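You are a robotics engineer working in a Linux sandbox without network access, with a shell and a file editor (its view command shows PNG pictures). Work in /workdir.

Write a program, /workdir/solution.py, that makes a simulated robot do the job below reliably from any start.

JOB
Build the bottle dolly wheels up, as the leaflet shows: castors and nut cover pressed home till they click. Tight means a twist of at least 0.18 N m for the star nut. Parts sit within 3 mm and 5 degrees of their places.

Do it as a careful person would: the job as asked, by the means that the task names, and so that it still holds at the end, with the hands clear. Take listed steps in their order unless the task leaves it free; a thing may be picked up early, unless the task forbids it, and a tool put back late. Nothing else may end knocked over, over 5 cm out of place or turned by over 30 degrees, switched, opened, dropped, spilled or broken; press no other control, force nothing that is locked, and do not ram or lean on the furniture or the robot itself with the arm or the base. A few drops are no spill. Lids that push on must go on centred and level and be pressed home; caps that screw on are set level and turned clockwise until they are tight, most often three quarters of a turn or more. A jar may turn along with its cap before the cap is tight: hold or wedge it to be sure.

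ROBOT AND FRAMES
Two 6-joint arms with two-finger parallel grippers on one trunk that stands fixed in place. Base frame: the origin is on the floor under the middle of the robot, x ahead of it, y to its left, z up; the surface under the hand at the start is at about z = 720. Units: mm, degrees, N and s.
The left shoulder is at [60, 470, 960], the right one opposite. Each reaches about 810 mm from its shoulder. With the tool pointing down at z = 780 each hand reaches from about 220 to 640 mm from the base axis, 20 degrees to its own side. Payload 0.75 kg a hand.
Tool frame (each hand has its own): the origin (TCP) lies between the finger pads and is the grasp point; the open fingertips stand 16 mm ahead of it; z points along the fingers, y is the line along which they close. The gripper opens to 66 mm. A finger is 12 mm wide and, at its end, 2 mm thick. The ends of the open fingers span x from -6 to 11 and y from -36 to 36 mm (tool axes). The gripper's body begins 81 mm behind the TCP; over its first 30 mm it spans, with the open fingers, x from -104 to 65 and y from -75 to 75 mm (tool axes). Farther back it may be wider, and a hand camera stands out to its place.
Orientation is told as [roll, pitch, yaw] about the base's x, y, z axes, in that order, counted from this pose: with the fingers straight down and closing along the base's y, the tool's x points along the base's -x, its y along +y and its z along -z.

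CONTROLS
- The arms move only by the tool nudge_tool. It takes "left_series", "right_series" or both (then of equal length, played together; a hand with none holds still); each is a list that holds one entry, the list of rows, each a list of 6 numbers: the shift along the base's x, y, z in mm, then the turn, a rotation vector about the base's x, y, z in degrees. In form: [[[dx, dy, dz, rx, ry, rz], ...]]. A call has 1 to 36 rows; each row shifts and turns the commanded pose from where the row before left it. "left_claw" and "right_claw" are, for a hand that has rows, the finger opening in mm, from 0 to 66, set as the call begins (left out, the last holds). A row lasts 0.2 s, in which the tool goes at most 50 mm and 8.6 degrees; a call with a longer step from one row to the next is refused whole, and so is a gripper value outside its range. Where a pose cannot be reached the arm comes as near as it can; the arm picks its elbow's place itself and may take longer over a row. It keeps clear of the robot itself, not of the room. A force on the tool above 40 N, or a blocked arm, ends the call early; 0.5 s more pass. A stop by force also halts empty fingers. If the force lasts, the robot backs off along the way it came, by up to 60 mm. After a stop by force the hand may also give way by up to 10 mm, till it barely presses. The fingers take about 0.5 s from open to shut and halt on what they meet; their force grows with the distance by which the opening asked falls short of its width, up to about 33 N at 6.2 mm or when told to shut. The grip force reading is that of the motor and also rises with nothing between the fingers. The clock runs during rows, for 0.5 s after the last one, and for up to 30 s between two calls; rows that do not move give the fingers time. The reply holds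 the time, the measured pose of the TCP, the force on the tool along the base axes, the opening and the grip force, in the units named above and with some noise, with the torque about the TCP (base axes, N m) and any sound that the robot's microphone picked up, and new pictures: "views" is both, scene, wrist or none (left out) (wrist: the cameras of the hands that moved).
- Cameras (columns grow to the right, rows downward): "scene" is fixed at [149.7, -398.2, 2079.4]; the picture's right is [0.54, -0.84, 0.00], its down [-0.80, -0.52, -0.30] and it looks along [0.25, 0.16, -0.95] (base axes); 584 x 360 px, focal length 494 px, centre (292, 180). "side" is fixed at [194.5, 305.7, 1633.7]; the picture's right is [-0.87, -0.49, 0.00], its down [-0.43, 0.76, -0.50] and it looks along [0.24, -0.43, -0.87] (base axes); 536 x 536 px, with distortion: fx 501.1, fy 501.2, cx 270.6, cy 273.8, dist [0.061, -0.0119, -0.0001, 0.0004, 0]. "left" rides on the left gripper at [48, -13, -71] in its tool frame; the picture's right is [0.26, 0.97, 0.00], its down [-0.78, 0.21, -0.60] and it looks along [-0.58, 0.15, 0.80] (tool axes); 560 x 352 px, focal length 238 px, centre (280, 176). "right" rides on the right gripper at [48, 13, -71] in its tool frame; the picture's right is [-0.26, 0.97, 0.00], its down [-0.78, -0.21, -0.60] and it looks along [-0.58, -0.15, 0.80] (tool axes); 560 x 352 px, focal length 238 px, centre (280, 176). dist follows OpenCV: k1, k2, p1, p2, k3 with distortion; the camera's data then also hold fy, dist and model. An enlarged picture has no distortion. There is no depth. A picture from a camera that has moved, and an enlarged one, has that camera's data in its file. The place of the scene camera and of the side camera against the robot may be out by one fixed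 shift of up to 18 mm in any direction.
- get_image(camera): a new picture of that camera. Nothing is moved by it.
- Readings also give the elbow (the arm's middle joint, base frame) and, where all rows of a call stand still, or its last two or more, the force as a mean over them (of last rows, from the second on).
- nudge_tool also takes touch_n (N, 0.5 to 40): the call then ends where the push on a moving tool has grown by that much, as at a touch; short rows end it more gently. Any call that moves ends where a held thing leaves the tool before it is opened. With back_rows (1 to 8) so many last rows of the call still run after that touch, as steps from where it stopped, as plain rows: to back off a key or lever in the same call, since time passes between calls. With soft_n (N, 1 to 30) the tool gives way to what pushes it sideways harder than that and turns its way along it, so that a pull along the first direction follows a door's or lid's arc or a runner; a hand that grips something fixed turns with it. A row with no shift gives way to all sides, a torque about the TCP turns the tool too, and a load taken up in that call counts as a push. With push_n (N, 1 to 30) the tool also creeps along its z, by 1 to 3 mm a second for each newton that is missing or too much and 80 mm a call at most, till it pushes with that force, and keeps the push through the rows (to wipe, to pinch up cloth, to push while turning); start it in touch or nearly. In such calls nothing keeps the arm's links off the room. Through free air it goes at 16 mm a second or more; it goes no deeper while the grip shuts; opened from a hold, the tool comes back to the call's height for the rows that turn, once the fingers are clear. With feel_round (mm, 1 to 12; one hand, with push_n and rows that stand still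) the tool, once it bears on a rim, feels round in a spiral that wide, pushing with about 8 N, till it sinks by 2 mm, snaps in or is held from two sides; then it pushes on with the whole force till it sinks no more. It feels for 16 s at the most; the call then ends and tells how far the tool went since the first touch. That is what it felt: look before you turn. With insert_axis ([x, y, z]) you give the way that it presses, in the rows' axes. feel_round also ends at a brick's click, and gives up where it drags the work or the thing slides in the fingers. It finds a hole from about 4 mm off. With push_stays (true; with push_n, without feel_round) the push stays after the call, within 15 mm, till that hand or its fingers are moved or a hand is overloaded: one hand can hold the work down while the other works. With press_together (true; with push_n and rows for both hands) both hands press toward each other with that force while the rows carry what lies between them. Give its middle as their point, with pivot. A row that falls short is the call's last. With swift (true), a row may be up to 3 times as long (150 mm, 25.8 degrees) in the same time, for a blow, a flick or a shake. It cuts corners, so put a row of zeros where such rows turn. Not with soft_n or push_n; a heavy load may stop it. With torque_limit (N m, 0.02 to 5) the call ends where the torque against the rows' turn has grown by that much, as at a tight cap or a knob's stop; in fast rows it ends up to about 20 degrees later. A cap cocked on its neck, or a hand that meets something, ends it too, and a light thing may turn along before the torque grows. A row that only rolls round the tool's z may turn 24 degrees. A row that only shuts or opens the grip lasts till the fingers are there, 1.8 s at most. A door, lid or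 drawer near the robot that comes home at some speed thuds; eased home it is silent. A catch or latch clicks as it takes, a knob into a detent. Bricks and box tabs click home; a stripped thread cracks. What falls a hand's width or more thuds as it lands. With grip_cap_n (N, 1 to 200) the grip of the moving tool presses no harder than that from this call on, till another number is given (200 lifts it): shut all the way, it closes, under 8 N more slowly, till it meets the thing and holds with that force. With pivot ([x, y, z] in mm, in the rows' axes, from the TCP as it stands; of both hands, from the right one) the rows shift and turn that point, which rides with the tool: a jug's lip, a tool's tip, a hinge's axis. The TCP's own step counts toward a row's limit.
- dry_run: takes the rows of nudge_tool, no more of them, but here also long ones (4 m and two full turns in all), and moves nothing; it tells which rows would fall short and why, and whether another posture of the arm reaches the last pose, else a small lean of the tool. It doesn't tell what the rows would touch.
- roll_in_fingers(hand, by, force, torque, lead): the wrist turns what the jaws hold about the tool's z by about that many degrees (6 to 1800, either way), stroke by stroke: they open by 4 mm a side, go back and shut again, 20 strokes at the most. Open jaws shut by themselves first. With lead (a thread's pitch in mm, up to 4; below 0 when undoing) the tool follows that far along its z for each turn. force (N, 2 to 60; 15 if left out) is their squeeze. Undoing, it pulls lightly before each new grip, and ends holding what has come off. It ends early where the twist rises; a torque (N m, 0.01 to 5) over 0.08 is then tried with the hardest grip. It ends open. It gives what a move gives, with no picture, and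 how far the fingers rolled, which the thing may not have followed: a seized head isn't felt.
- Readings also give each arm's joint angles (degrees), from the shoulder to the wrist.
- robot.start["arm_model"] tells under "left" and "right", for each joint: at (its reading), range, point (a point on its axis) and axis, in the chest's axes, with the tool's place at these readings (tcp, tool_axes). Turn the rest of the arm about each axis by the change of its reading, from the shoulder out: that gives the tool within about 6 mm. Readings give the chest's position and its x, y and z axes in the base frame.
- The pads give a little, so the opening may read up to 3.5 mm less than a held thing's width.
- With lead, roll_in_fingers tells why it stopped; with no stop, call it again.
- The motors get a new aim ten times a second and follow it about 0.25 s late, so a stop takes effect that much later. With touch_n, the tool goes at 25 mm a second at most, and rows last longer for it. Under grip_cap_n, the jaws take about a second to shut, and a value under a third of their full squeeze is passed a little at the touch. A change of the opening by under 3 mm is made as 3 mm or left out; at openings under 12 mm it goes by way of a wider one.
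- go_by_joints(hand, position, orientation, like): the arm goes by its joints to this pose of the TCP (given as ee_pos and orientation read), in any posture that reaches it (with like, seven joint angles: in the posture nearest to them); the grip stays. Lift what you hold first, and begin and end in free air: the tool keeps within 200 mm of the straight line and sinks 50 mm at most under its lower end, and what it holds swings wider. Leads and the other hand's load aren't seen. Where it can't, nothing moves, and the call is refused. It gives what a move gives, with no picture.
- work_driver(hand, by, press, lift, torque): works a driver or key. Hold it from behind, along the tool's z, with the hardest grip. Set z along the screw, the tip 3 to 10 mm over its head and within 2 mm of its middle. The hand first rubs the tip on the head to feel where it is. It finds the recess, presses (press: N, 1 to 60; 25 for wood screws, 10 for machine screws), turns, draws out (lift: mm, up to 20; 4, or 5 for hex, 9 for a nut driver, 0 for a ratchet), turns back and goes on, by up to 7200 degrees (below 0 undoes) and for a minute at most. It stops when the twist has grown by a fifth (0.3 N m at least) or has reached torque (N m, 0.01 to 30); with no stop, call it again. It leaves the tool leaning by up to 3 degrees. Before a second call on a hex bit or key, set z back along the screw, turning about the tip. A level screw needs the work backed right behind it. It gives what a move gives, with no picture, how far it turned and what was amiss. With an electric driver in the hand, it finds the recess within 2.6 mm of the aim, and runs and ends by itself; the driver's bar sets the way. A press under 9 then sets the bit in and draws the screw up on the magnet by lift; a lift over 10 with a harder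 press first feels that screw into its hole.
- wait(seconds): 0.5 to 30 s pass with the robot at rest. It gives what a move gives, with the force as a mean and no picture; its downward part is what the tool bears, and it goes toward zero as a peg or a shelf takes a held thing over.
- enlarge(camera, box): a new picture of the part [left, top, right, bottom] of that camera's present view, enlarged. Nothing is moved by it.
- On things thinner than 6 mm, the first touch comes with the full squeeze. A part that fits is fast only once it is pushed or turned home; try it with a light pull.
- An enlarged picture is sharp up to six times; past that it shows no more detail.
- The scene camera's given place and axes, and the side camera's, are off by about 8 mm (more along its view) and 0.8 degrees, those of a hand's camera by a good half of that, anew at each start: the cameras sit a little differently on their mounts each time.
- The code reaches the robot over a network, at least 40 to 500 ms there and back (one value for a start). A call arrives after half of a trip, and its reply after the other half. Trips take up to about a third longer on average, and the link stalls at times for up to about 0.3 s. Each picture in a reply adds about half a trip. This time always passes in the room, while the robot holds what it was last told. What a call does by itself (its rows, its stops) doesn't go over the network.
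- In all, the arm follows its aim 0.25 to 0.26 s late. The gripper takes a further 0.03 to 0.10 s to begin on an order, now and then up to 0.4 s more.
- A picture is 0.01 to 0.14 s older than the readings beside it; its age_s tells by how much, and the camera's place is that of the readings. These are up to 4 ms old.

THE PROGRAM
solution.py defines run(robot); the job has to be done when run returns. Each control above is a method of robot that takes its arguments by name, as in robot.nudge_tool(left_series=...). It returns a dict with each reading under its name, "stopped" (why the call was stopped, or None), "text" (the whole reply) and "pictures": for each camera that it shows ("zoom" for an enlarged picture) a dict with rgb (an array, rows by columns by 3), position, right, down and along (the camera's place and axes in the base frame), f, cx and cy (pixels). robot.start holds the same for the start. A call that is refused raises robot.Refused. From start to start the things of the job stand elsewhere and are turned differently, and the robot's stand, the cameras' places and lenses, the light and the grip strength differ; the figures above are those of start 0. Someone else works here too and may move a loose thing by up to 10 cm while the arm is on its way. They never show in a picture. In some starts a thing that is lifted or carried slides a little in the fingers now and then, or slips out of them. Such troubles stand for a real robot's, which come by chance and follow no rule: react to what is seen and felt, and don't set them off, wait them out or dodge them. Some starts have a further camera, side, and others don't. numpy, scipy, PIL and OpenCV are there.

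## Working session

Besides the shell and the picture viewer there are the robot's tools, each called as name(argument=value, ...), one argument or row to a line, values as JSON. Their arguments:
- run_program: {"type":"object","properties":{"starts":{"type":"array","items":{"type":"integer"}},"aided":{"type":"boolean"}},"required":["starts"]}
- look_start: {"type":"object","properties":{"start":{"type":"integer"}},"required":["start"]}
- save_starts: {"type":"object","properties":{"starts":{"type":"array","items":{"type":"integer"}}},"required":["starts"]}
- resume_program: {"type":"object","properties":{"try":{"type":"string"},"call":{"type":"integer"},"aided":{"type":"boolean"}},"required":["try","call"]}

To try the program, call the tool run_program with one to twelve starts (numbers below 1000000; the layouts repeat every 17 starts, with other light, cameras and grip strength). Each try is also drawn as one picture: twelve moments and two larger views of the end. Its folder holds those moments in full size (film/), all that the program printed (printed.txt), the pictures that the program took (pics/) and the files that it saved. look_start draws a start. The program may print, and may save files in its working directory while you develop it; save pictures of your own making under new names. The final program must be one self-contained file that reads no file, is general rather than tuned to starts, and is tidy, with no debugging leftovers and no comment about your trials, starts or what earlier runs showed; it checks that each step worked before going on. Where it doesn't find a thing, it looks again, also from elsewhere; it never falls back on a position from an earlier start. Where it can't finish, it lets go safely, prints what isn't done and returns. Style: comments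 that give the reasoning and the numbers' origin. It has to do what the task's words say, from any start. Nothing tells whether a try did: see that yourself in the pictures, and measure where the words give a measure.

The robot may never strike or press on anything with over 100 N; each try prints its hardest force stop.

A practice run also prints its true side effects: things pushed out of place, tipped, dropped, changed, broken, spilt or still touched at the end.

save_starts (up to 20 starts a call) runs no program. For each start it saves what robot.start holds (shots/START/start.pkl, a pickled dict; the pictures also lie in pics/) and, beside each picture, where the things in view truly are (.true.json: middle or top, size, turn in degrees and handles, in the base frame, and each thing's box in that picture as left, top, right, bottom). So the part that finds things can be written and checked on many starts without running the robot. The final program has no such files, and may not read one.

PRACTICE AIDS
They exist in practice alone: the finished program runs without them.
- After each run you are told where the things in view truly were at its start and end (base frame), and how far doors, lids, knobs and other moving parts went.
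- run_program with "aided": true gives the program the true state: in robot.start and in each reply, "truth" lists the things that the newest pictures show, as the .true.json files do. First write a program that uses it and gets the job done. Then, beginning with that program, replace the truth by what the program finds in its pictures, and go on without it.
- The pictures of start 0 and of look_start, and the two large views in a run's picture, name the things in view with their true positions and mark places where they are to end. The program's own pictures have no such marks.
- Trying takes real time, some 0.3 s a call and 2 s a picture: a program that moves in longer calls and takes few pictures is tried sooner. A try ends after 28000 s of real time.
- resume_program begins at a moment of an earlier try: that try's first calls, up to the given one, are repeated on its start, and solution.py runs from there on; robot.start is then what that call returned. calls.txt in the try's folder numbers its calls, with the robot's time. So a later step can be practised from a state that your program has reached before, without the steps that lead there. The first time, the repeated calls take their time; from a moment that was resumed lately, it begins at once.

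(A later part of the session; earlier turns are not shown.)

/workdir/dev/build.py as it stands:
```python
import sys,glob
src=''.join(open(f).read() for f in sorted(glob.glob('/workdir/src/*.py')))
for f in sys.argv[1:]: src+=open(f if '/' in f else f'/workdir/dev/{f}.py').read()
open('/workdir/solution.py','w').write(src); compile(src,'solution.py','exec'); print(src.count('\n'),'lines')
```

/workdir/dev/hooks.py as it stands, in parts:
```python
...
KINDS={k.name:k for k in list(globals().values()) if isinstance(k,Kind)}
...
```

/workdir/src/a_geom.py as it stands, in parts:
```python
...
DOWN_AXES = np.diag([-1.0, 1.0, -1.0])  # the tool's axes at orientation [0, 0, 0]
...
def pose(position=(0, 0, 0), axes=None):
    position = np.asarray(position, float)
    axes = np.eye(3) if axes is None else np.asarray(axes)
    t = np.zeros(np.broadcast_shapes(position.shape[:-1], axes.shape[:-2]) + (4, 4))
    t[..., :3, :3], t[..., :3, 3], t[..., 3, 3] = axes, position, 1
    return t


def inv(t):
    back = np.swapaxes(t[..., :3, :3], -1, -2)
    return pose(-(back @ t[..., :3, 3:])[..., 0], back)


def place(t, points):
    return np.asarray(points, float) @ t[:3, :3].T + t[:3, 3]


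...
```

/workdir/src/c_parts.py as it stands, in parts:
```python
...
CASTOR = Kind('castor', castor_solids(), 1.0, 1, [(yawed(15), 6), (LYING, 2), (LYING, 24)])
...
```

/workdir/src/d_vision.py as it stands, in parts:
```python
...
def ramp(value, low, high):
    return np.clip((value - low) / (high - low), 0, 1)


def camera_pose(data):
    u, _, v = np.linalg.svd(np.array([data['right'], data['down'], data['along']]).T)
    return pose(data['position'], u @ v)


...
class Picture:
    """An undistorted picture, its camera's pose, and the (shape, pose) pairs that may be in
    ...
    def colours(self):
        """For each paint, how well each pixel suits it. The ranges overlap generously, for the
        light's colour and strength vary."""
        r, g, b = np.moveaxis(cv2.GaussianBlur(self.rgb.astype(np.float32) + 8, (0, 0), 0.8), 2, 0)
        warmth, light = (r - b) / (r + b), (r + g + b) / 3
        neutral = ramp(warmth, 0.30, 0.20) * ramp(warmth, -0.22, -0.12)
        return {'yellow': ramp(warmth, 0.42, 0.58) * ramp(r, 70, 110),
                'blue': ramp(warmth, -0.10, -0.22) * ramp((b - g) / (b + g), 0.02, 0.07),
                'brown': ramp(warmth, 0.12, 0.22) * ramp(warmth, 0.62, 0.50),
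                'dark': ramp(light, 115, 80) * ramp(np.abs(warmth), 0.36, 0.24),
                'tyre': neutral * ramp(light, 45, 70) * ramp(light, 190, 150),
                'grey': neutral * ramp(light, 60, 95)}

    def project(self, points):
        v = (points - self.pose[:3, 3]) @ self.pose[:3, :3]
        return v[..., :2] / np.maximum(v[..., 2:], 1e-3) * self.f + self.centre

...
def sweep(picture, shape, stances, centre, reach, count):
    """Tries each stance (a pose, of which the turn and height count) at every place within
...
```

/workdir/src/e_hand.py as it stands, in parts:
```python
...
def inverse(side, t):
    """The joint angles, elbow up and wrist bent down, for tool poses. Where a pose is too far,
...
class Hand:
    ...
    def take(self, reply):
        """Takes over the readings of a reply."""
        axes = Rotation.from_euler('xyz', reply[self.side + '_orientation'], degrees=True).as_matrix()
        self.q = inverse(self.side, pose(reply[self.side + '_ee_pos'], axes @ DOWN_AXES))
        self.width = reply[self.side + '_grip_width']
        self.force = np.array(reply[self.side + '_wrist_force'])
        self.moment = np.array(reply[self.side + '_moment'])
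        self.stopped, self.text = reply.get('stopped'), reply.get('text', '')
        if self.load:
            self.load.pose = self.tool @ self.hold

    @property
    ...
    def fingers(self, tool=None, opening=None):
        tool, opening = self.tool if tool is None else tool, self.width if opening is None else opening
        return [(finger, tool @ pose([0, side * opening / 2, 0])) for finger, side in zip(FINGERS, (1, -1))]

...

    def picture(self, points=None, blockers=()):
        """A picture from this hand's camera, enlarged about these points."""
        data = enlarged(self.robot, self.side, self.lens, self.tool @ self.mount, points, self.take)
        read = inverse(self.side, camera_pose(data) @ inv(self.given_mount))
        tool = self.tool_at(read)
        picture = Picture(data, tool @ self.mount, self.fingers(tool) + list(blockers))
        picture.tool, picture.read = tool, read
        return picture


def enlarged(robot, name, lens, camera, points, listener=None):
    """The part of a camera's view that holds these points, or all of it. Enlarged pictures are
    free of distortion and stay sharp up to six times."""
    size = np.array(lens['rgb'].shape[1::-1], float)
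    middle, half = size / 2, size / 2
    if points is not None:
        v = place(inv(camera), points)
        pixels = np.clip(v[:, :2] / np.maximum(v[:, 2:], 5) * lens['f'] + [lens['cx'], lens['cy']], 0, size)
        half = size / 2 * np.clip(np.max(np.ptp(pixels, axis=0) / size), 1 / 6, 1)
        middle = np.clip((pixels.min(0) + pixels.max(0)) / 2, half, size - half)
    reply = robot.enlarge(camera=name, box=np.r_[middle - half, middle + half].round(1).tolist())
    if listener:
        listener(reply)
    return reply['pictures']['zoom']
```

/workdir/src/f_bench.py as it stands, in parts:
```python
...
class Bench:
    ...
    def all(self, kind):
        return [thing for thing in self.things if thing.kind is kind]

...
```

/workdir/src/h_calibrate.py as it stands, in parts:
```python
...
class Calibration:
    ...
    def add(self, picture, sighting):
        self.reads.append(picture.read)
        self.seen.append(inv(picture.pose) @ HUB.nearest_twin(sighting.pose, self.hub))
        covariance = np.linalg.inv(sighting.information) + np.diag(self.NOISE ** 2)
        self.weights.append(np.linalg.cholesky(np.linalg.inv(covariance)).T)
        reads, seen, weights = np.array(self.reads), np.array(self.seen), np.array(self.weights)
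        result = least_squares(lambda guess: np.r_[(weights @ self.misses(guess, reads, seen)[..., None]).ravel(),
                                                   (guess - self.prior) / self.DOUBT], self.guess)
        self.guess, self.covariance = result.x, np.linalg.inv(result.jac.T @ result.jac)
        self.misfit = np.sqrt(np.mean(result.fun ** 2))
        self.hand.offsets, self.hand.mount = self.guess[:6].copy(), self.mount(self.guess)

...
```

```bash
cd /workdir; cat > dev/sub.py <<'E'
def sub(f,a,b,n=1):
    f='/workdir/src/'+[x for x in __import__('os').listdir('/workdir/src') if x.startswith(f)][0] if '/' not in f else f
    s=open(f).read(); assert s.count(a)==n,(f,a,s.count(a)); open(f,'w').write(s.replace(a,b))
def between(f,a,b,new):
    f='/workdir/src/'+[x for x in __import__('os').listdir('/workdir/src') if x.startswith(f)][0] if '/' not in f else f
    s=open(f).read(); i=s.index(a); j=s.index(b,i) if b else len(s); open(f,'w').write(s[:i]+new+s[j:])
E
python3 - <<'E'
exec(open('/workdir/dev/sub.py').read())
between('e','        data = enlarged(self.robot','def enlarged','''        data = enlarged(self.robot, self.side, self.lens, self.tool @ self.mount, points)
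        self.read(camera_pose(data) @ inv(self.given_mount))
        return Picture(data, self.tool @ self.mount, self.fingers())


''')
sub('e','def picture(self, points=None, blockers=()):','def picture(self, points):')
sub('e','''"""A picture from this hand's camera, enlarged about these points."""''','''"""A picture from this hand's camera, enlarged about these points. Its data tell the
        present pose."""''')
between('e','def enlarged',None,'''def enlarged(robot, name, lens, camera, points):
    """The part of a camera's view that holds these points. Enlarged pictures are free of
    distortion and stay sharp up to six times."""
    size, v = np.array(lens['rgb'].shape[1::-1], float), place(inv(camera), points)
    pixels = np.clip(v[:, :2] / np.maximum(v[:, 2:], 5) * lens['f'] + [lens['cx'], lens['cy']], 0, size)
    half = size / 2 * np.clip(np.max(np.ptp(pixels, axis=0) / size), 1 / 6, 1)
    middle = np.clip((pixels.min(0) + pixels.max(0)) / 2, half, size - half)
    reply = robot.enlarge(camera=name, box=np.r_[middle - half, middle + half].round(1).tolist())
    return reply['pictures']['zoom']
''')
sub('e',"self.q = inverse(self.side, pose(reply[self.side + '_ee_pos'], axes @ DOWN_AXES))","self.read(pose(reply[self.side + '_ee_pos'], axes @ DOWN_AXES))")
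sub('e','''        if self.load:
            self.load.pose = self.tool @ self.hold
''','''
    def read(self, tool):
        self.q = inverse(self.side, tool)
        if self.load:
            self.load.pose = self.tool @ self.hold
''')
sub('h','self.reads.append(picture.read)','self.reads.append(self.hand.q)')
E
python3 dev/build.py hooks m1
```

```text
1238 lines
```

run_program(
  starts=[3],
  aided=true,
)

```text
start 3: the program ran to its end; ended at 81 s after 70 calls; force stops 0; side effects: none; picture: runs/012_start3/film.png
truly, at the start (base frame, mm): dolly hub middle [405.0, -58.0, 745.0], turned 77.0 degrees; dolly arm middle [285.0, 234.0, 736.0], turned -86.0 degrees; dolly arm middle [341.0, 238.0, 736.0], turned -86.0 degrees; dolly arm middle [397.0, 242.0, 736.0], turned -86.0 degrees; dolly arm middle [452.0, 247.0, 736.0], turned -86.0 degrees; dolly arm middle [508.0, 251.0, 736.0], turned -86.0 degrees; clamp plate middle [309.0, -308.0, 731.0], turned -8.0 degrees; star nut middle [295.0, -405.0, 734.0], turned -90.0 degrees; nut cover middle [365.0, -405.0, 729.0], turned -90.0 degrees; castor middle [394.0, -324.0, 738.0], turned -34.0 degrees; castor middle [593.0, -304.0, 735.0], turned 114.0 degrees; castor middle [328.0, -495.0, 734.0], turned 141.0 degrees; castor middle [563.0, -226.0, 736.0], turned 137.0 degrees; castor middle [541.0, -418.0, 755.0], turned 154.0 degrees; first castor wheel middle [387.0, -347.0, 738.0], turned to 0.0 degrees (shut 0.0, open 360.0); castor tray middle [405.0, -345.0, 732.0], turned -90.0 degrees
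truly, at the end (base frame, mm): dolly hub middle [405.0, -58.0, 745.0], turned 77.0 degrees; dolly arm middle [285.0, 234.0, 736.0], turned -86.0 degrees; dolly arm middle [341.0, 238.0, 736.0], turned -86.0 degrees; dolly arm middle [397.0, 242.0, 736.0], turned -86.0 degrees; dolly arm middle [452.0, 247.0, 736.0], turned -86.0 degrees; dolly arm middle [508.0, 251.0, 736.0], turned -86.0 degrees; clamp plate middle [309.0, -308.0, 731.0], turned -8.0 degrees; star nut middle [295.0, -405.0, 734.0], turned -90.0 degrees; nut cover middle [365.0, -405.0, 729.0], turned -90.0 degrees; castor middle [394.0, -324.0, 738.0], turned -34.0 degrees; castor middle [593.0, -304.0, 735.0], turned 114.0 degrees; castor middle [328.0, -495.0, 734.0], turned 141.0 degrees; castor middle [563.0, -226.0, 736.0], turned 137.0 degrees; castor middle [541.0, -418.0, 755.0], turned 154.0 degrees; third castor wheel middle [308.0, -507.0, 734.0], turned to -4.2 degrees (shut 0.0, open 360.0); cabinet top panel middle [334.0, -865.0, 740.0], turned -94.0 degrees
truly, parts that move: first castor wheel turns from 0 (shut) to 360 (open) degrees: 0 at the start, 0 to 0 on the way, 0 at the end; third castor wheel turns from 0 (shut) to 360 (open) degrees: -4.2 at the start, -4.2 to -4.2 on the way, -4.2 at the end; fourth castor wheel turns from 0 (shut) to 360 (open) degrees: 3.1 at the start, 3.1 to 3.1 on the way, 3.1 at the end; second castor wheel turns from 0 (shut) to 360 (open) degrees: 23.4 at the start, 23.4 to 23.4 on the way, 23.4 at the end
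cal 45.8 41.07121515274048 [-0.38  0.03  0.19  0.41  1.59 -2.49] [-6.13 -2.73  3.97  0.19 -0.02 -0.09] [400.71 -59.34 743.91]
castor tray 1 2s
arm tray 1 1s
arm 5 3s
clamp plate 1 1s
star nut 1 1s
nut cover 0 5s
castor 4 52s
```

```bash
cd /workdir; cat > dev/fits.py <<'E'
import sys,glob,cv2,numpy as np
run=sorted(glob.glob('/workdir/runs/%s*'%sys.argv[1]))[-1]; F=sorted(glob.glob(run+'/fits/*.jpg'))
want=eval(sys.argv[2]) if len(sys.argv)>2 else None
F=[f for f in F if want is None or (want in f if isinstance(want,str) else int(f.split('/')[-1].split('_')[0]) in want)]
cols=int(sys.argv[3]) if len(sys.argv)>3 else 6; W=min(1700//cols,840); H=W*352//560
M=np.zeros(((len(F)+cols-1)//cols*H,cols*W,3),np.uint8)
for k,f in enumerate(F): M[k//cols*H:k//cols*H+H,k%cols*W:k%cols*W+W]=cv2.resize(cv2.imread(f),(W,H),interpolation=cv2.INTER_AREA if W<560 else cv2.INTER_CUBIC)
cv2.imwrite('/workdir/view/a.png',M); print(run,len(F))
E
R=$(ls -d runs/* | tail -1); cut -c1-170 $R/dev.log; python3 dev/fits.py ''
```

```text
[1 5]    nudge l 20 [-27.2 601.9  -9.    3.6  -8.7  40.5]  -> [259.5, 639.2, 1059.6] F [2.0, 1.4, 1.4] M [-0.02, 0.04, 0.05] w 66.1 
[2 7]    nudge r 10 [ -95.1 -358.5   -1.6   -3.5   -9.4  -40.3]  -> [261.9, -638.2, 1061.1] F [2.5, -2.0, 1.9] M [0.05, 0.03, -0.06] w 66.1 
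[4 7] fit#1 hub e0.77 c0.98 s1.00 [387.7 -51.3 735.2] yaw 23.1 tilt 0.7 px/mm 1.9
[5 13]    nudge r 21 [ 202.4  524.8 -124.2   26.7   33.7  -24.9] {'right_claw': 66.0} -> [453.4, -114.4, 932.9] F [-7.0, -4.1, -0.5] M [-0.04, -0.02, 0.05] w 66.1 
[6 13] fit#2 hub e0.75 c0.96 s0.94 [412.6 -48.4 747.4] yaw 20.4 tilt 1.4 px/mm 2.1
[7 21]    nudge r 36 [-198.3   36.8  -34.4  -73.4  -59.7  216.3] {'right_claw': 66.0} -> [264.7, -80.5, 895.6] F [0.3, 2.4, -2.1] M [0.01, -0.05, -0.05] w 66.1 
[8 21] fit#3 hub e0.75 c0.98 s0.99 [392.9 -58.8 741.3] yaw 22.1 tilt 2.5 px/mm 2.0
[9 25]    nudge r 17 [216.3 -41.6  38.3  34.8  60.1 -56.3] {'right_claw': 66.0} -> [479.4, -122.9, 935.2] F [-1.2, -0.1, 0.6] M [-0.07, 0.01, -0.05] w 66.1 
[10 25] fit#4 hub e0.75 c0.92 s0.81 [400.4 -58.8 743.1] yaw 23.1 tilt 0.4 px/mm 2.2
[11 29]    nudge r 16 [-151.5  129.5  -73.   -43.7  -37.6   82.9] {'right_claw': 66.0} -> [326.1, 9.0, 864.6] F [0.0, -0.8, 1.6] M [0.09, 0.0, -0.02] w 66.1 
[12 29] fit#5 hub e0.71 c0.82 s0.92 [396.7 -56.9 745.1] yaw 23.3 tilt 0.3 px/mm 2.6
[13 32]    nudge r 6 [14.1 -7.9 15.4 -4.1  9.9 15. ] {'right_claw': 66.0} -> [339.3, -0.7, 863.7] F [3.3, 9.2, -1.3] M [-0.03, 0.06, -0.09] w 66.1 
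[14 32] fit#6 hub e0.72 c0.90 s0.89 [397.6 -56.5 744.1] yaw 23.4 tilt 0.1 px/mm 2.7
[15 34]    nudge r 6 [ 8.9  2.9  2.3 -7.6  8.5 15. ] {'right_claw': 66.0} -> [348.7, 3.9, 878.9] F [-3.6, -6.9, -0.1] M [0.09, -0.09, -0.02] w 66.1 
[16 34] fit#7 hub e0.73 c0.93 s0.90 [397.3 -56.3 744. ] yaw 23.4 tilt 0.1 px/mm 2.6
[17 36]    nudge r 6 [ 40.8 -30.1 -21.9  12.7   9.1 -14.9] {'right_claw': 66.0} -> [389.8, -28.6, 845.9] F [5.9, 10.3, -0.9] M [-0.07, 0.02, 0.03] w 66.1 
[18 36] fit#8 hub e0.71 c0.96 s0.89 [397.2 -56.3 744.1] yaw 23.4 tilt 0.1 px/mm 2.8
[19 38]    nudge r 9 [ 44.7 -66.9  37.9  26.   19.8 -31.8] {'right_claw': 66.0} -> [436.2, -94.0, 885.7] F [6.4, 4.7, -0.1] M [-0.03, 0.02, 0.08] w 66.1 
[20 38] fit#9 hub e0.71 c0.91 s0.87 [397.7 -56.9 744.4] yaw 23.4 tilt 0.3 px/mm 2.9
[21 40]    nudge r 5 [ -6.3 -24.7  55.5   1.1   0.9 -15.2] {'right_claw': 66.0} -> [429.8, -116.8, 941.7] F [6.4, 4.1, -0.5] M [-0.07, -0.04, 0.09] w 66.1 
[22 40] fit#10 hub e0.71 c0.94 s0.81 [397.1 -56.9 744. ] yaw 23.5 tilt 0.2 px/mm 2.9
[23 46]    nudge r 25 [-174.1 -520.6  106.4   -1.9   15.5 -198.9]  -> [258.2, -637.5, 1062.9] F [2.2, -1.5, 1.1] M [-0.01, -0.04, 0.05] w 66.1 
[25 46] fit#11 hub e0.77 c0.99 s1.00 [387.7 -51.3 734.8] yaw 23.0 tilt 0.8 px/mm 1.9
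[25 46] cal 45.8 41.07121515274048 [-0.38  0.03  0.19  0.41  1.59 -2.49] [-6.13 -2.73  3.97  0.19 -0.02 -0.09] [400.71 -59.34 743.91]
[25 46] CHECKPOINT cal 25
[27 46] fit#12 tray e0.69 c0.65 s1.00 [ 399.3 -345.1  732.3] yaw -0.7 tilt 2.3 px/mm 1.1
[27 46] castor tray 1 2s
[29 46] fit#13 tray e0.80 c0.62 s1.00 [393.  244.8 726.2] yaw 4.2 tilt 2.8 px/mm 1.1
[29 46] arm tray 1 1s
[31 46] fit#14 arm e0.91 c0.97 s1.00 [505.  249.8 739.9] yaw -85.7 tilt 1.5 px/mm 1.8
[32 46] fit#15 arm e0.92 c0.98 s0.88 [338.3 238.4 740.7] yaw -85.9 tilt 2.7 px/mm 1.8
[33 46] fit#16 arm e0.89 c0.99 s0.92 [281.8 234.5 742.1] yaw -86.0 tilt 1.5 px/mm 1.8
[34 46] fit#17 arm e0.91 c0.98 s1.00 [449.2 245.9 740.4] yaw -85.8 tilt 1.5 px/mm 1.8
[35 46] fit#18 arm e0.91 c0.98 s1.00 [393.4 242.1 741. ] yaw -85.9 tilt 1.6 px/mm 1.8
[35 46] arm 5 3s
[37 46] fit#19 plate e0.90 c0.89 s0.38 [ 303.2 -310.1  729.5] yaw 2.6 tilt 0.9 px/mm 1.9
[37 46] clamp plate 1 1s
[39 46] fit#20 nut e0.78 c0.69 s0.50 [ 288.9 -407.1  733.7] yaw 0.1 tilt 0.5 px/mm 1.9
[39 46] star nut 1 1s
[41 46] fit#21 cover e0.64 c0.25 s0.65 [ 358.9 -407.2  727. ] yaw 0.8 tilt 0.8 px/mm 1.9
[42 46] fit#22 cover e0.63 c0.00 s0.38 [ 405.8 -320.4  728.2] yaw -1.4 tilt 0.0 px/mm 1.9
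[44 46] fit#23 cover e0.63 c0.32 s1.00 [ 357.5 -399.   752.7] yaw -0.1 tilt 0.2 px/mm 1.9
[45 46] fit#24 cover e0.38 c0.00 s1.00 [ 302.6 -294.7  753.2] yaw 2.5 tilt 0.1 px/mm 2.0
[46 46] fit#25 cover e0.51 c0.00 s1.00 [ 391.9 -305.5  753. ] yaw 1.3 tilt 0.2 px/mm 1.9
[48 46] fit#26 cover e0.51 c0.18 s0.85 [ 358.1 -404.8  735.1] yaw 148.6 tilt 75.7 px/mm 1.9
[49 46] fit#27 cover e0.61 c0.00 s0.88 [ 391.8 -309.8  735.7] yaw 42.2 tilt 86.2 px/mm 1.9
[50 46] fit#28 cover e0.63 c0.00 s1.00 [ 330.  -482.4  736.8] yaw 39.4 tilt 85.3 px/mm 1.9
[51 46] fit#29 cover e0.54 c0.00 s0.70 [ 405.1 -348.1  735.5] yaw 88.7 tilt 82.9 px/mm 1.9
[51 46] nut cover 0 5s
[53 46] fit#30 castor e0.71 c0.63 s1.00 [ 577.8 -284.   758.6] yaw 109.5 tilt 12.9 px/mm 2.0
[54 46] fit#31 castor e0.49 c0.49 s1.00 [ 534.9 -382.1  760. ] yaw 87.9 tilt 10.1 px/mm 1.9
[55 46] fit#32 castor e0.47 c0.65 s1.00 [ 289.1 -392.7  761.8] yaw 52.8 tilt 10.3 px/mm 1.9
[56 46] fit#33 castor e0.51 c0.61 s1.00 [ 375.  -331.9  762.9] yaw -125.5 tilt 13.0 px/mm 2.0
[58 46] fit#34 castor e0.82 c0.87 s0.45 [ 584.5 -298.1  742.8] yaw 106.3 tilt 94.0 px/mm 1.9
[59 46] fit#35 castor e0.54 c0.45 s0.99 [ 540.6 -404.4  748.2] yaw -117.1 tilt 61.7 px/mm 1.9
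[60 46] fit#36 castor e0.83 c0.68 s1.00 [ 556.4 -217.   742.9] yaw 137.3 tilt 93.5 px/mm 1.9
[61 46] fit#37 castor e0.31 c0.79 s0.95 [ 282.4 -394.5  750.4] yaw 100.3 tilt 67.9 px/mm 1.9
[62 46] fit#38 castor e0.82 c0.46 s1.00 [ 388.9 -333.4  741.6] yaw -34.3 tilt 89.1 px/mm 1.9
[63 46] fit#39 castor e0.47 c0.50 s1.00 [ 603.3 -503.9  749.9] yaw 134.0 tilt 64.2 px/mm 1.9
[64 46] fit#40 castor e0.48 c0.46 s0.99 [ 539.7 -387.5  748.7] yaw -150.0 tilt 79.8 px/mm 1.9
[66 46] fit#41 castor e0.53 c0.51 s1.00 [ 537.  -383.9  757.8] yaw 67.5 tilt 63.1 px/mm 1.9
[67 46] fit#42 castor e0.40 c0.82 s1.00 [ 386.8 -307.2  772.9] yaw 67.9 tilt 110.0 px/mm 2.0
[68 46] fit#43 castor e0.34 c0.85 s1.00 [ 279.7 -386.9  772.1] yaw -169.8 tilt 119.0 px/mm 2.0
[69 46] fit#44 castor e0.47 c0.50 s1.00 [ 618.9 -501.3  761.5] yaw -132.4 tilt 76.7 px/mm 1.9
[70 46] fit#45 castor e0.63 c0.68 s1.00 [ 551.  -212.2  761.8] yaw 131.8 tilt 98.7 px/mm 2.0
[70 46] castor 4 52s
/workdir/runs/012_start3 45
```

View /workdir/view/a.png

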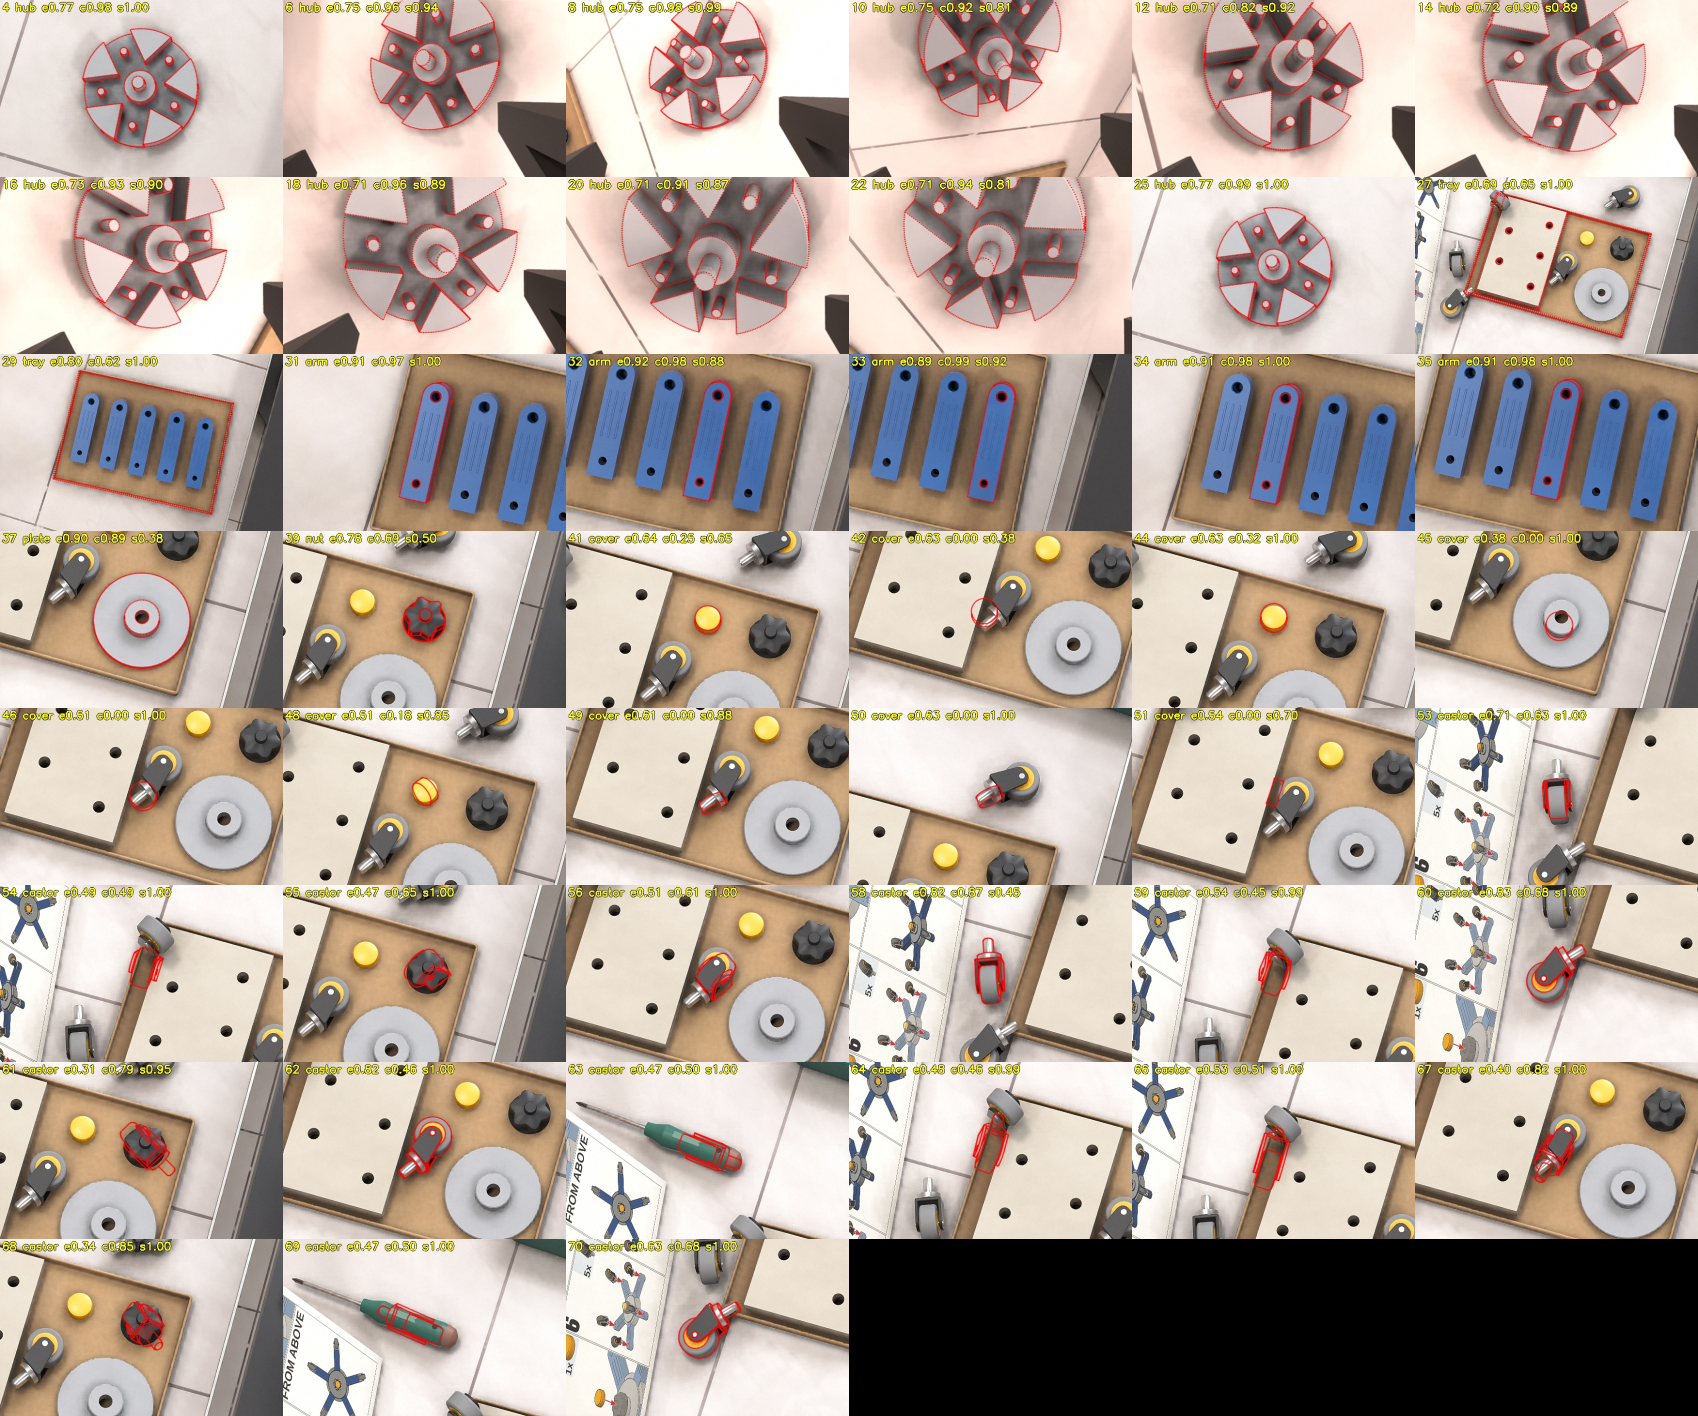

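```bash
cd /workdir; ls runs/012_start3/pics | sed -n '1,6p;60,64p'; cat runs/012_start3/pics/052*json | cut -c1-600; python3 - <<'E'
import pickle,json,numpy as np,cv2
rows=[]
for s in range(37):
    st=pickle.load(open(f'shots/{s}/start.pkl','rb'))
    for name,p in st['pictures'].items():
        if name=='side': continue
        T=json.load(open(f'shots/{s}/pics/000_{name}.true.json'))['things']; im=p['rgb'].astype(float)+8
        px=im.reshape(-1,3); l=px.sum(1); w=np.median(px[(l>np.percentile(l,65))&(l<np.percentile(l,90))],0); w/=w.mean()
        def at(P):
            v=(np.array(P)-p['position'])@np.array([p['right'],p['down'],p['along']]).T; return v[:2]/v[2]*p['f']+[p['cx'],p['cy']]
        for t in T:
            if t['name']=='nut cover':
                b=t['box']; x,y=(b[0]+b[2])//2,(b[1]+b[3])//2; h=max(1,(b[2]-b[0])//5); c=np.median(im[y-h:y+h+1,x-h:x+h+1].reshape(-1,3),0)
                H=(b[2]-b[0]); ring=im[max(0,y-H):y+H,max(0,x-H):x+H].reshape(-1,3); k=np.median(ring,0)
                f=lambda c:((c[0]-c[2])/(c[0]+c[2]),(c[1]-c[2])/(c[1]+c[2]),(c[0]-c[1])/(c[0]+c[1]))
                if c[0]>130 and k[0]>90: rows.append([s,*f(c),*f(k),*f(c/w),*f(k/w),c[0]])
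R=np.array(rows); np.set_printoptions(precision=2,suppress=True,linewidth=200)
print(len(R)); print('cover raw(rb,gb,rg) | tray raw | cover wb | tray wb'); print(np.percentile(R[:,1:],[0,5,25,50,75,95,100],axis=0))
E
```

```text
000_left.json
000_left.png
000_right.json
000_right.png
000_scene.json
000_scene.png
044_zoom.png
045_zoom.json
045_zoom.png
046_zoom.json
046_zoom.png
{"position": [233.5, 125.4, 2120.5], "right": [-0.9625, -0.2713, 0.0], "down": [-0.2669, 0.9467, -0.1804], "along": [0.0489, -0.1736, -0.9836], "f": 2795.7, "cx": 344.2, "cy": 551.1, "age_s": 0.095}Traceback (most recent call last):
  File "<stdin>", line 13, in <module>
KeyError: 'box'
```

```bash
cd /workdir; python3 - <<'E'
import pickle,json,numpy as np,cv2
rows=[]
for s in range(37):
    st=pickle.load(open(f'shots/{s}/start.pkl','rb'))
    for name,p in st['pictures'].items():
        if name=='side': continue
        T=json.load(open(f'shots/{s}/pics/000_{name}.true.json'))['things']; im=p['rgb'].astype(float)+8
        px=im.reshape(-1,3); l=px.sum(1); w=np.median(px[(l>np.percentile(l,65))&(l<np.percentile(l,90))],0); w/=w.mean()
        for t in T:
            if t['name']=='nut cover' and 'box' in t:
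                b=t['box']; x,y=(b[0]+b[2])//2,(b[1]+b[3])//2; h=max(1,(b[2]-b[0])//5); c=np.median(im[y-h:y+h+1,x-h:x+h+1].reshape(-1,3),0)
                H=(b[2]-b[0]); ring=im[max(0,y-H):y+H,max(0,x-H):x+H].reshape(-1,3); k=np.median(ring,0)
                f=lambda c:((c[0]-c[2])/(c[0]+c[2]),(c[1]-c[2])/(c[1]+c[2]),(c[0]-c[1])/(c[0]+c[1]))
                if c[0]>130 and k[0]>90: rows.append([s,*f(c),*f(k),*f(c/w),*f(k/w),c[0]])
R=np.array(rows); np.set_printoptions(precision=2,suppress=True,linewidth=200)
print(len(R)); print('cover raw(rb,gb,rg) | tray raw | cover wb | tray wb'); print(np.percentile(R[:,1:],[0,5,25,50,75,95,100],axis=0))
E
```

```text
65
cover raw(rb,gb,rg) | tray raw | cover wb | tray wb
[[  0.2    0.21  -0.01   0.2    0.12   0.07   0.21   0.22  -0.01   0.2    0.13   0.07 207.  ]
 [  0.36   0.33   0.03   0.22   0.14   0.08   0.33   0.31   0.     0.21   0.13   0.07 238.  ]
 [  0.43   0.39   0.05   0.26   0.16   0.09   0.39   0.36   0.03   0.22   0.14   0.08 248.  ]
 [  0.5    0.42   0.09   0.28   0.17   0.11   0.46   0.4    0.06   0.23   0.15   0.08 259.  ]
 [  0.56   0.48   0.12   0.31   0.19   0.12   0.53   0.47   0.09   0.24   0.16   0.09 263.  ]
 [  0.69   0.61   0.15   0.33   0.21   0.14   0.67   0.6    0.12   0.27   0.19   0.09 263.  ]
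 [  0.72   0.63   0.19   0.39   0.25   0.17   0.69   0.62   0.13   0.29   0.21   0.13 263.  ]]
```

```bash
cd /workdir; python3 - <<'E'
exec(open('/workdir/dev/sub.py').read())
sub('d',"""        warmth, light = (r - b) / (r + b), (r + g + b) / 3""","""        warmth, gold, light = (r - b) / (r + b), (g - b) / (g + b), (r + g + b) / 3""")
sub('d',"ramp(warmth, 0.42, 0.58) * ramp(r, 70, 110)","ramp(gold, 0.21, 0.31) * ramp(r, 70, 110)")
sub('d',"ramp((b - g) / (b + g), 0.02, 0.07)","ramp(gold, -0.02, -0.07)")
sub('d',"ramp(warmth, 0.12, 0.22) * ramp(warmth, 0.62, 0.50)","ramp(warmth, 0.10, 0.18) * ramp(gold, 0.34, 0.26)")
E
cat > dev/off.py <<'E'
import os,sys,glob,json
_cwd=os.getcwd(); os.chdir('/tmp')
exec(''.join(open(f).read() for f in sorted(glob.glob('/workdir/src/*.py')))+open('/workdir/dev/hooks.py').read())
os.chdir(_cwd)
def rundir(r): return sorted(glob.glob('/workdir/runs/%s*'%r))[-1]
def zoomdata(r,n):
    d=json.load(open(rundir(r)+'/pics/%03d_zoom.json'%n)); d['rgb']=cv2.imread(rundir(r)+'/pics/%03d_zoom.png'%n)[...,::-1].copy(); return d
def loadck(r,n):
    class U(pickle.Unpickler):
        def persistent_load(s,i): return None if i=='robot' else KINDS[i[1:]] if i[0]=='K' else KINDS[i[1:]].shape if i[0]=='S' else globals()[i[1:]]
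    return U(open(rundir(r)+'/ck_%d.pkl'%n,'rb')).load()[0]
def sheet(ims,cols,fn='/workdir/view/a.png',sc=1):
    if sc!=1: ims=[cv2.resize(i,None,fx=sc,fy=sc,interpolation=cv2.INTER_AREA if sc<1 else cv2.INTER_CUBIC) for i in ims]
    H=max(i.shape[0] for i in ims); W=max(i.shape[1] for i in ims)
    M=np.zeros(((len(ims)+cols-1)//cols*H,cols*W,3),np.uint8)
    for k,im in enumerate(ims): M[k//cols*H:k//cols*H+im.shape[0],k%cols*W:k%cols*W+im.shape[1]]=im
    cv2.imwrite(fn,M[...,::-1])
E
ls runs/012_start3/pics | tail -12 | tr '\n' ' '; for f in runs/012_start3/pics/*zoom.json; do python3 -c "import json;print('$f'[-13:-10],json.load(open('$f'))['f'],end='; ')"; done
```

```text
073_zoom.json 073_zoom.png 075_zoom.json 075_zoom.png 077_zoom.json 077_zoom.png 078_zoom.json 078_zoom.png 079_zoom.json 079_zoom.png 080_zoom.json 080_zoom.png 004 669.3; 005 2690.1; 008 509.5; 011 483.6; 013 567.2; 016 532.1; 018 525.4; 020 526.1; 023 463.1; 025 590.8; 027 702.9; 030 2370.9; 031 2690.8; 032 712.7; 033 1583.2; 034 761.3; 035 1453.8; 036 1097.6; 037 2483.1; 038 2450.5; 039 2443.4; 040 2472.2; 041 2461.3; 042 1152.1; 043 2795.7; 044 1342.7; 045 2797.7; 046 1432.2; 047 2795.7; 048 2795.7; 049 1432.2; 050 2797.7; 051 2795.7; 052 2795.7; 053 1432.2; 054 2797.7; 056 2797.7; 057 2797.7; 058 2797.7; 059 796.7; 060 2797.7; 061 2797.7; 062 2797.7; 063 2797.7; 064 796.7; 065 2797.7; 067 2795.7; 068 2795.7; 069 2795.7; 070 2797.7; 071 2797.7; 072 2795.7; 073 796.7; 075 2795.7; 077 2797.7; 078 2797.7; 079 2795.7; 080 2795.7; 
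```

```bash
cd /workdir; cat > dev/t7.py <<'E'
exec(open('/workdir/dev/off.py').read())
b=loadck('012',25); pic=Picture(zoomdata('012',59),b.scene)
im=cv2.resize(pic.rgb,None,fx=2,fy=2,interpolation=cv2.INTER_CUBIC)
for g,st in enumerate(CASTOR.stances[:2]):
    t=time.time(); F=sweep(pic,CASTOR.shape,st,np.array([399,-345,740.]),240,7); out=[]
    for sc,T in F:
        c=place(T,CASTOR.shape.centre)
        if all(np.linalg.norm(c-o)>20 for o in out) and len(out)<10:
            out.append(c); print(g,'%.2f'%sc,c); u=(pic.project(c)*2).astype(int); cv2.putText(im,'%d:%.0f'%(g,sc*100),tuple(u),0,0.5,[(255,0,0),(0,0,255)][g],2)
    print(time.time()-t)
sheet([im],1)
E
python3 dev/t7.py
```

```text
0 0.68 [ 576.3  -282.42  762.  ]
0 0.62 [ 179.98 -466.68  762.  ]
0 0.61 [ 183.46 -209.42  762.  ]
0 0.60 [ 183.46 -101.65  762.  ]
0 0.58 [ 179.98 -491.01  762.  ]
0 0.58 [ 179.98 -365.86  762.  ]
0 0.54 [ 291.23 -386.72  762.  ]
0 0.53 [ 385.09 -334.57  762.  ]
0 0.52 [ 301.66 -491.01  762.  ]
0.3600656986236572
1 0.69 [ 583.25 -296.33  748.27]
1 0.62 [ 179.98 -435.39  748.27]
1 0.61 [ 555.44 -216.37  743.13]
1 0.59 [ 541.54 -393.67  743.4 ]
1 0.59 [ 179.98 -174.65  748.27]
1 0.58 [ 179.98 -463.2   737.84]
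1 0.58 [ 179.98 -480.58  748.27]
1 0.57 [ 576.3  -275.47  737.84]
1 0.56 [ 385.09 -327.62  743.4 ]
1 0.56 [ 291.23 -397.15  737.84]
10.176884651184082
```

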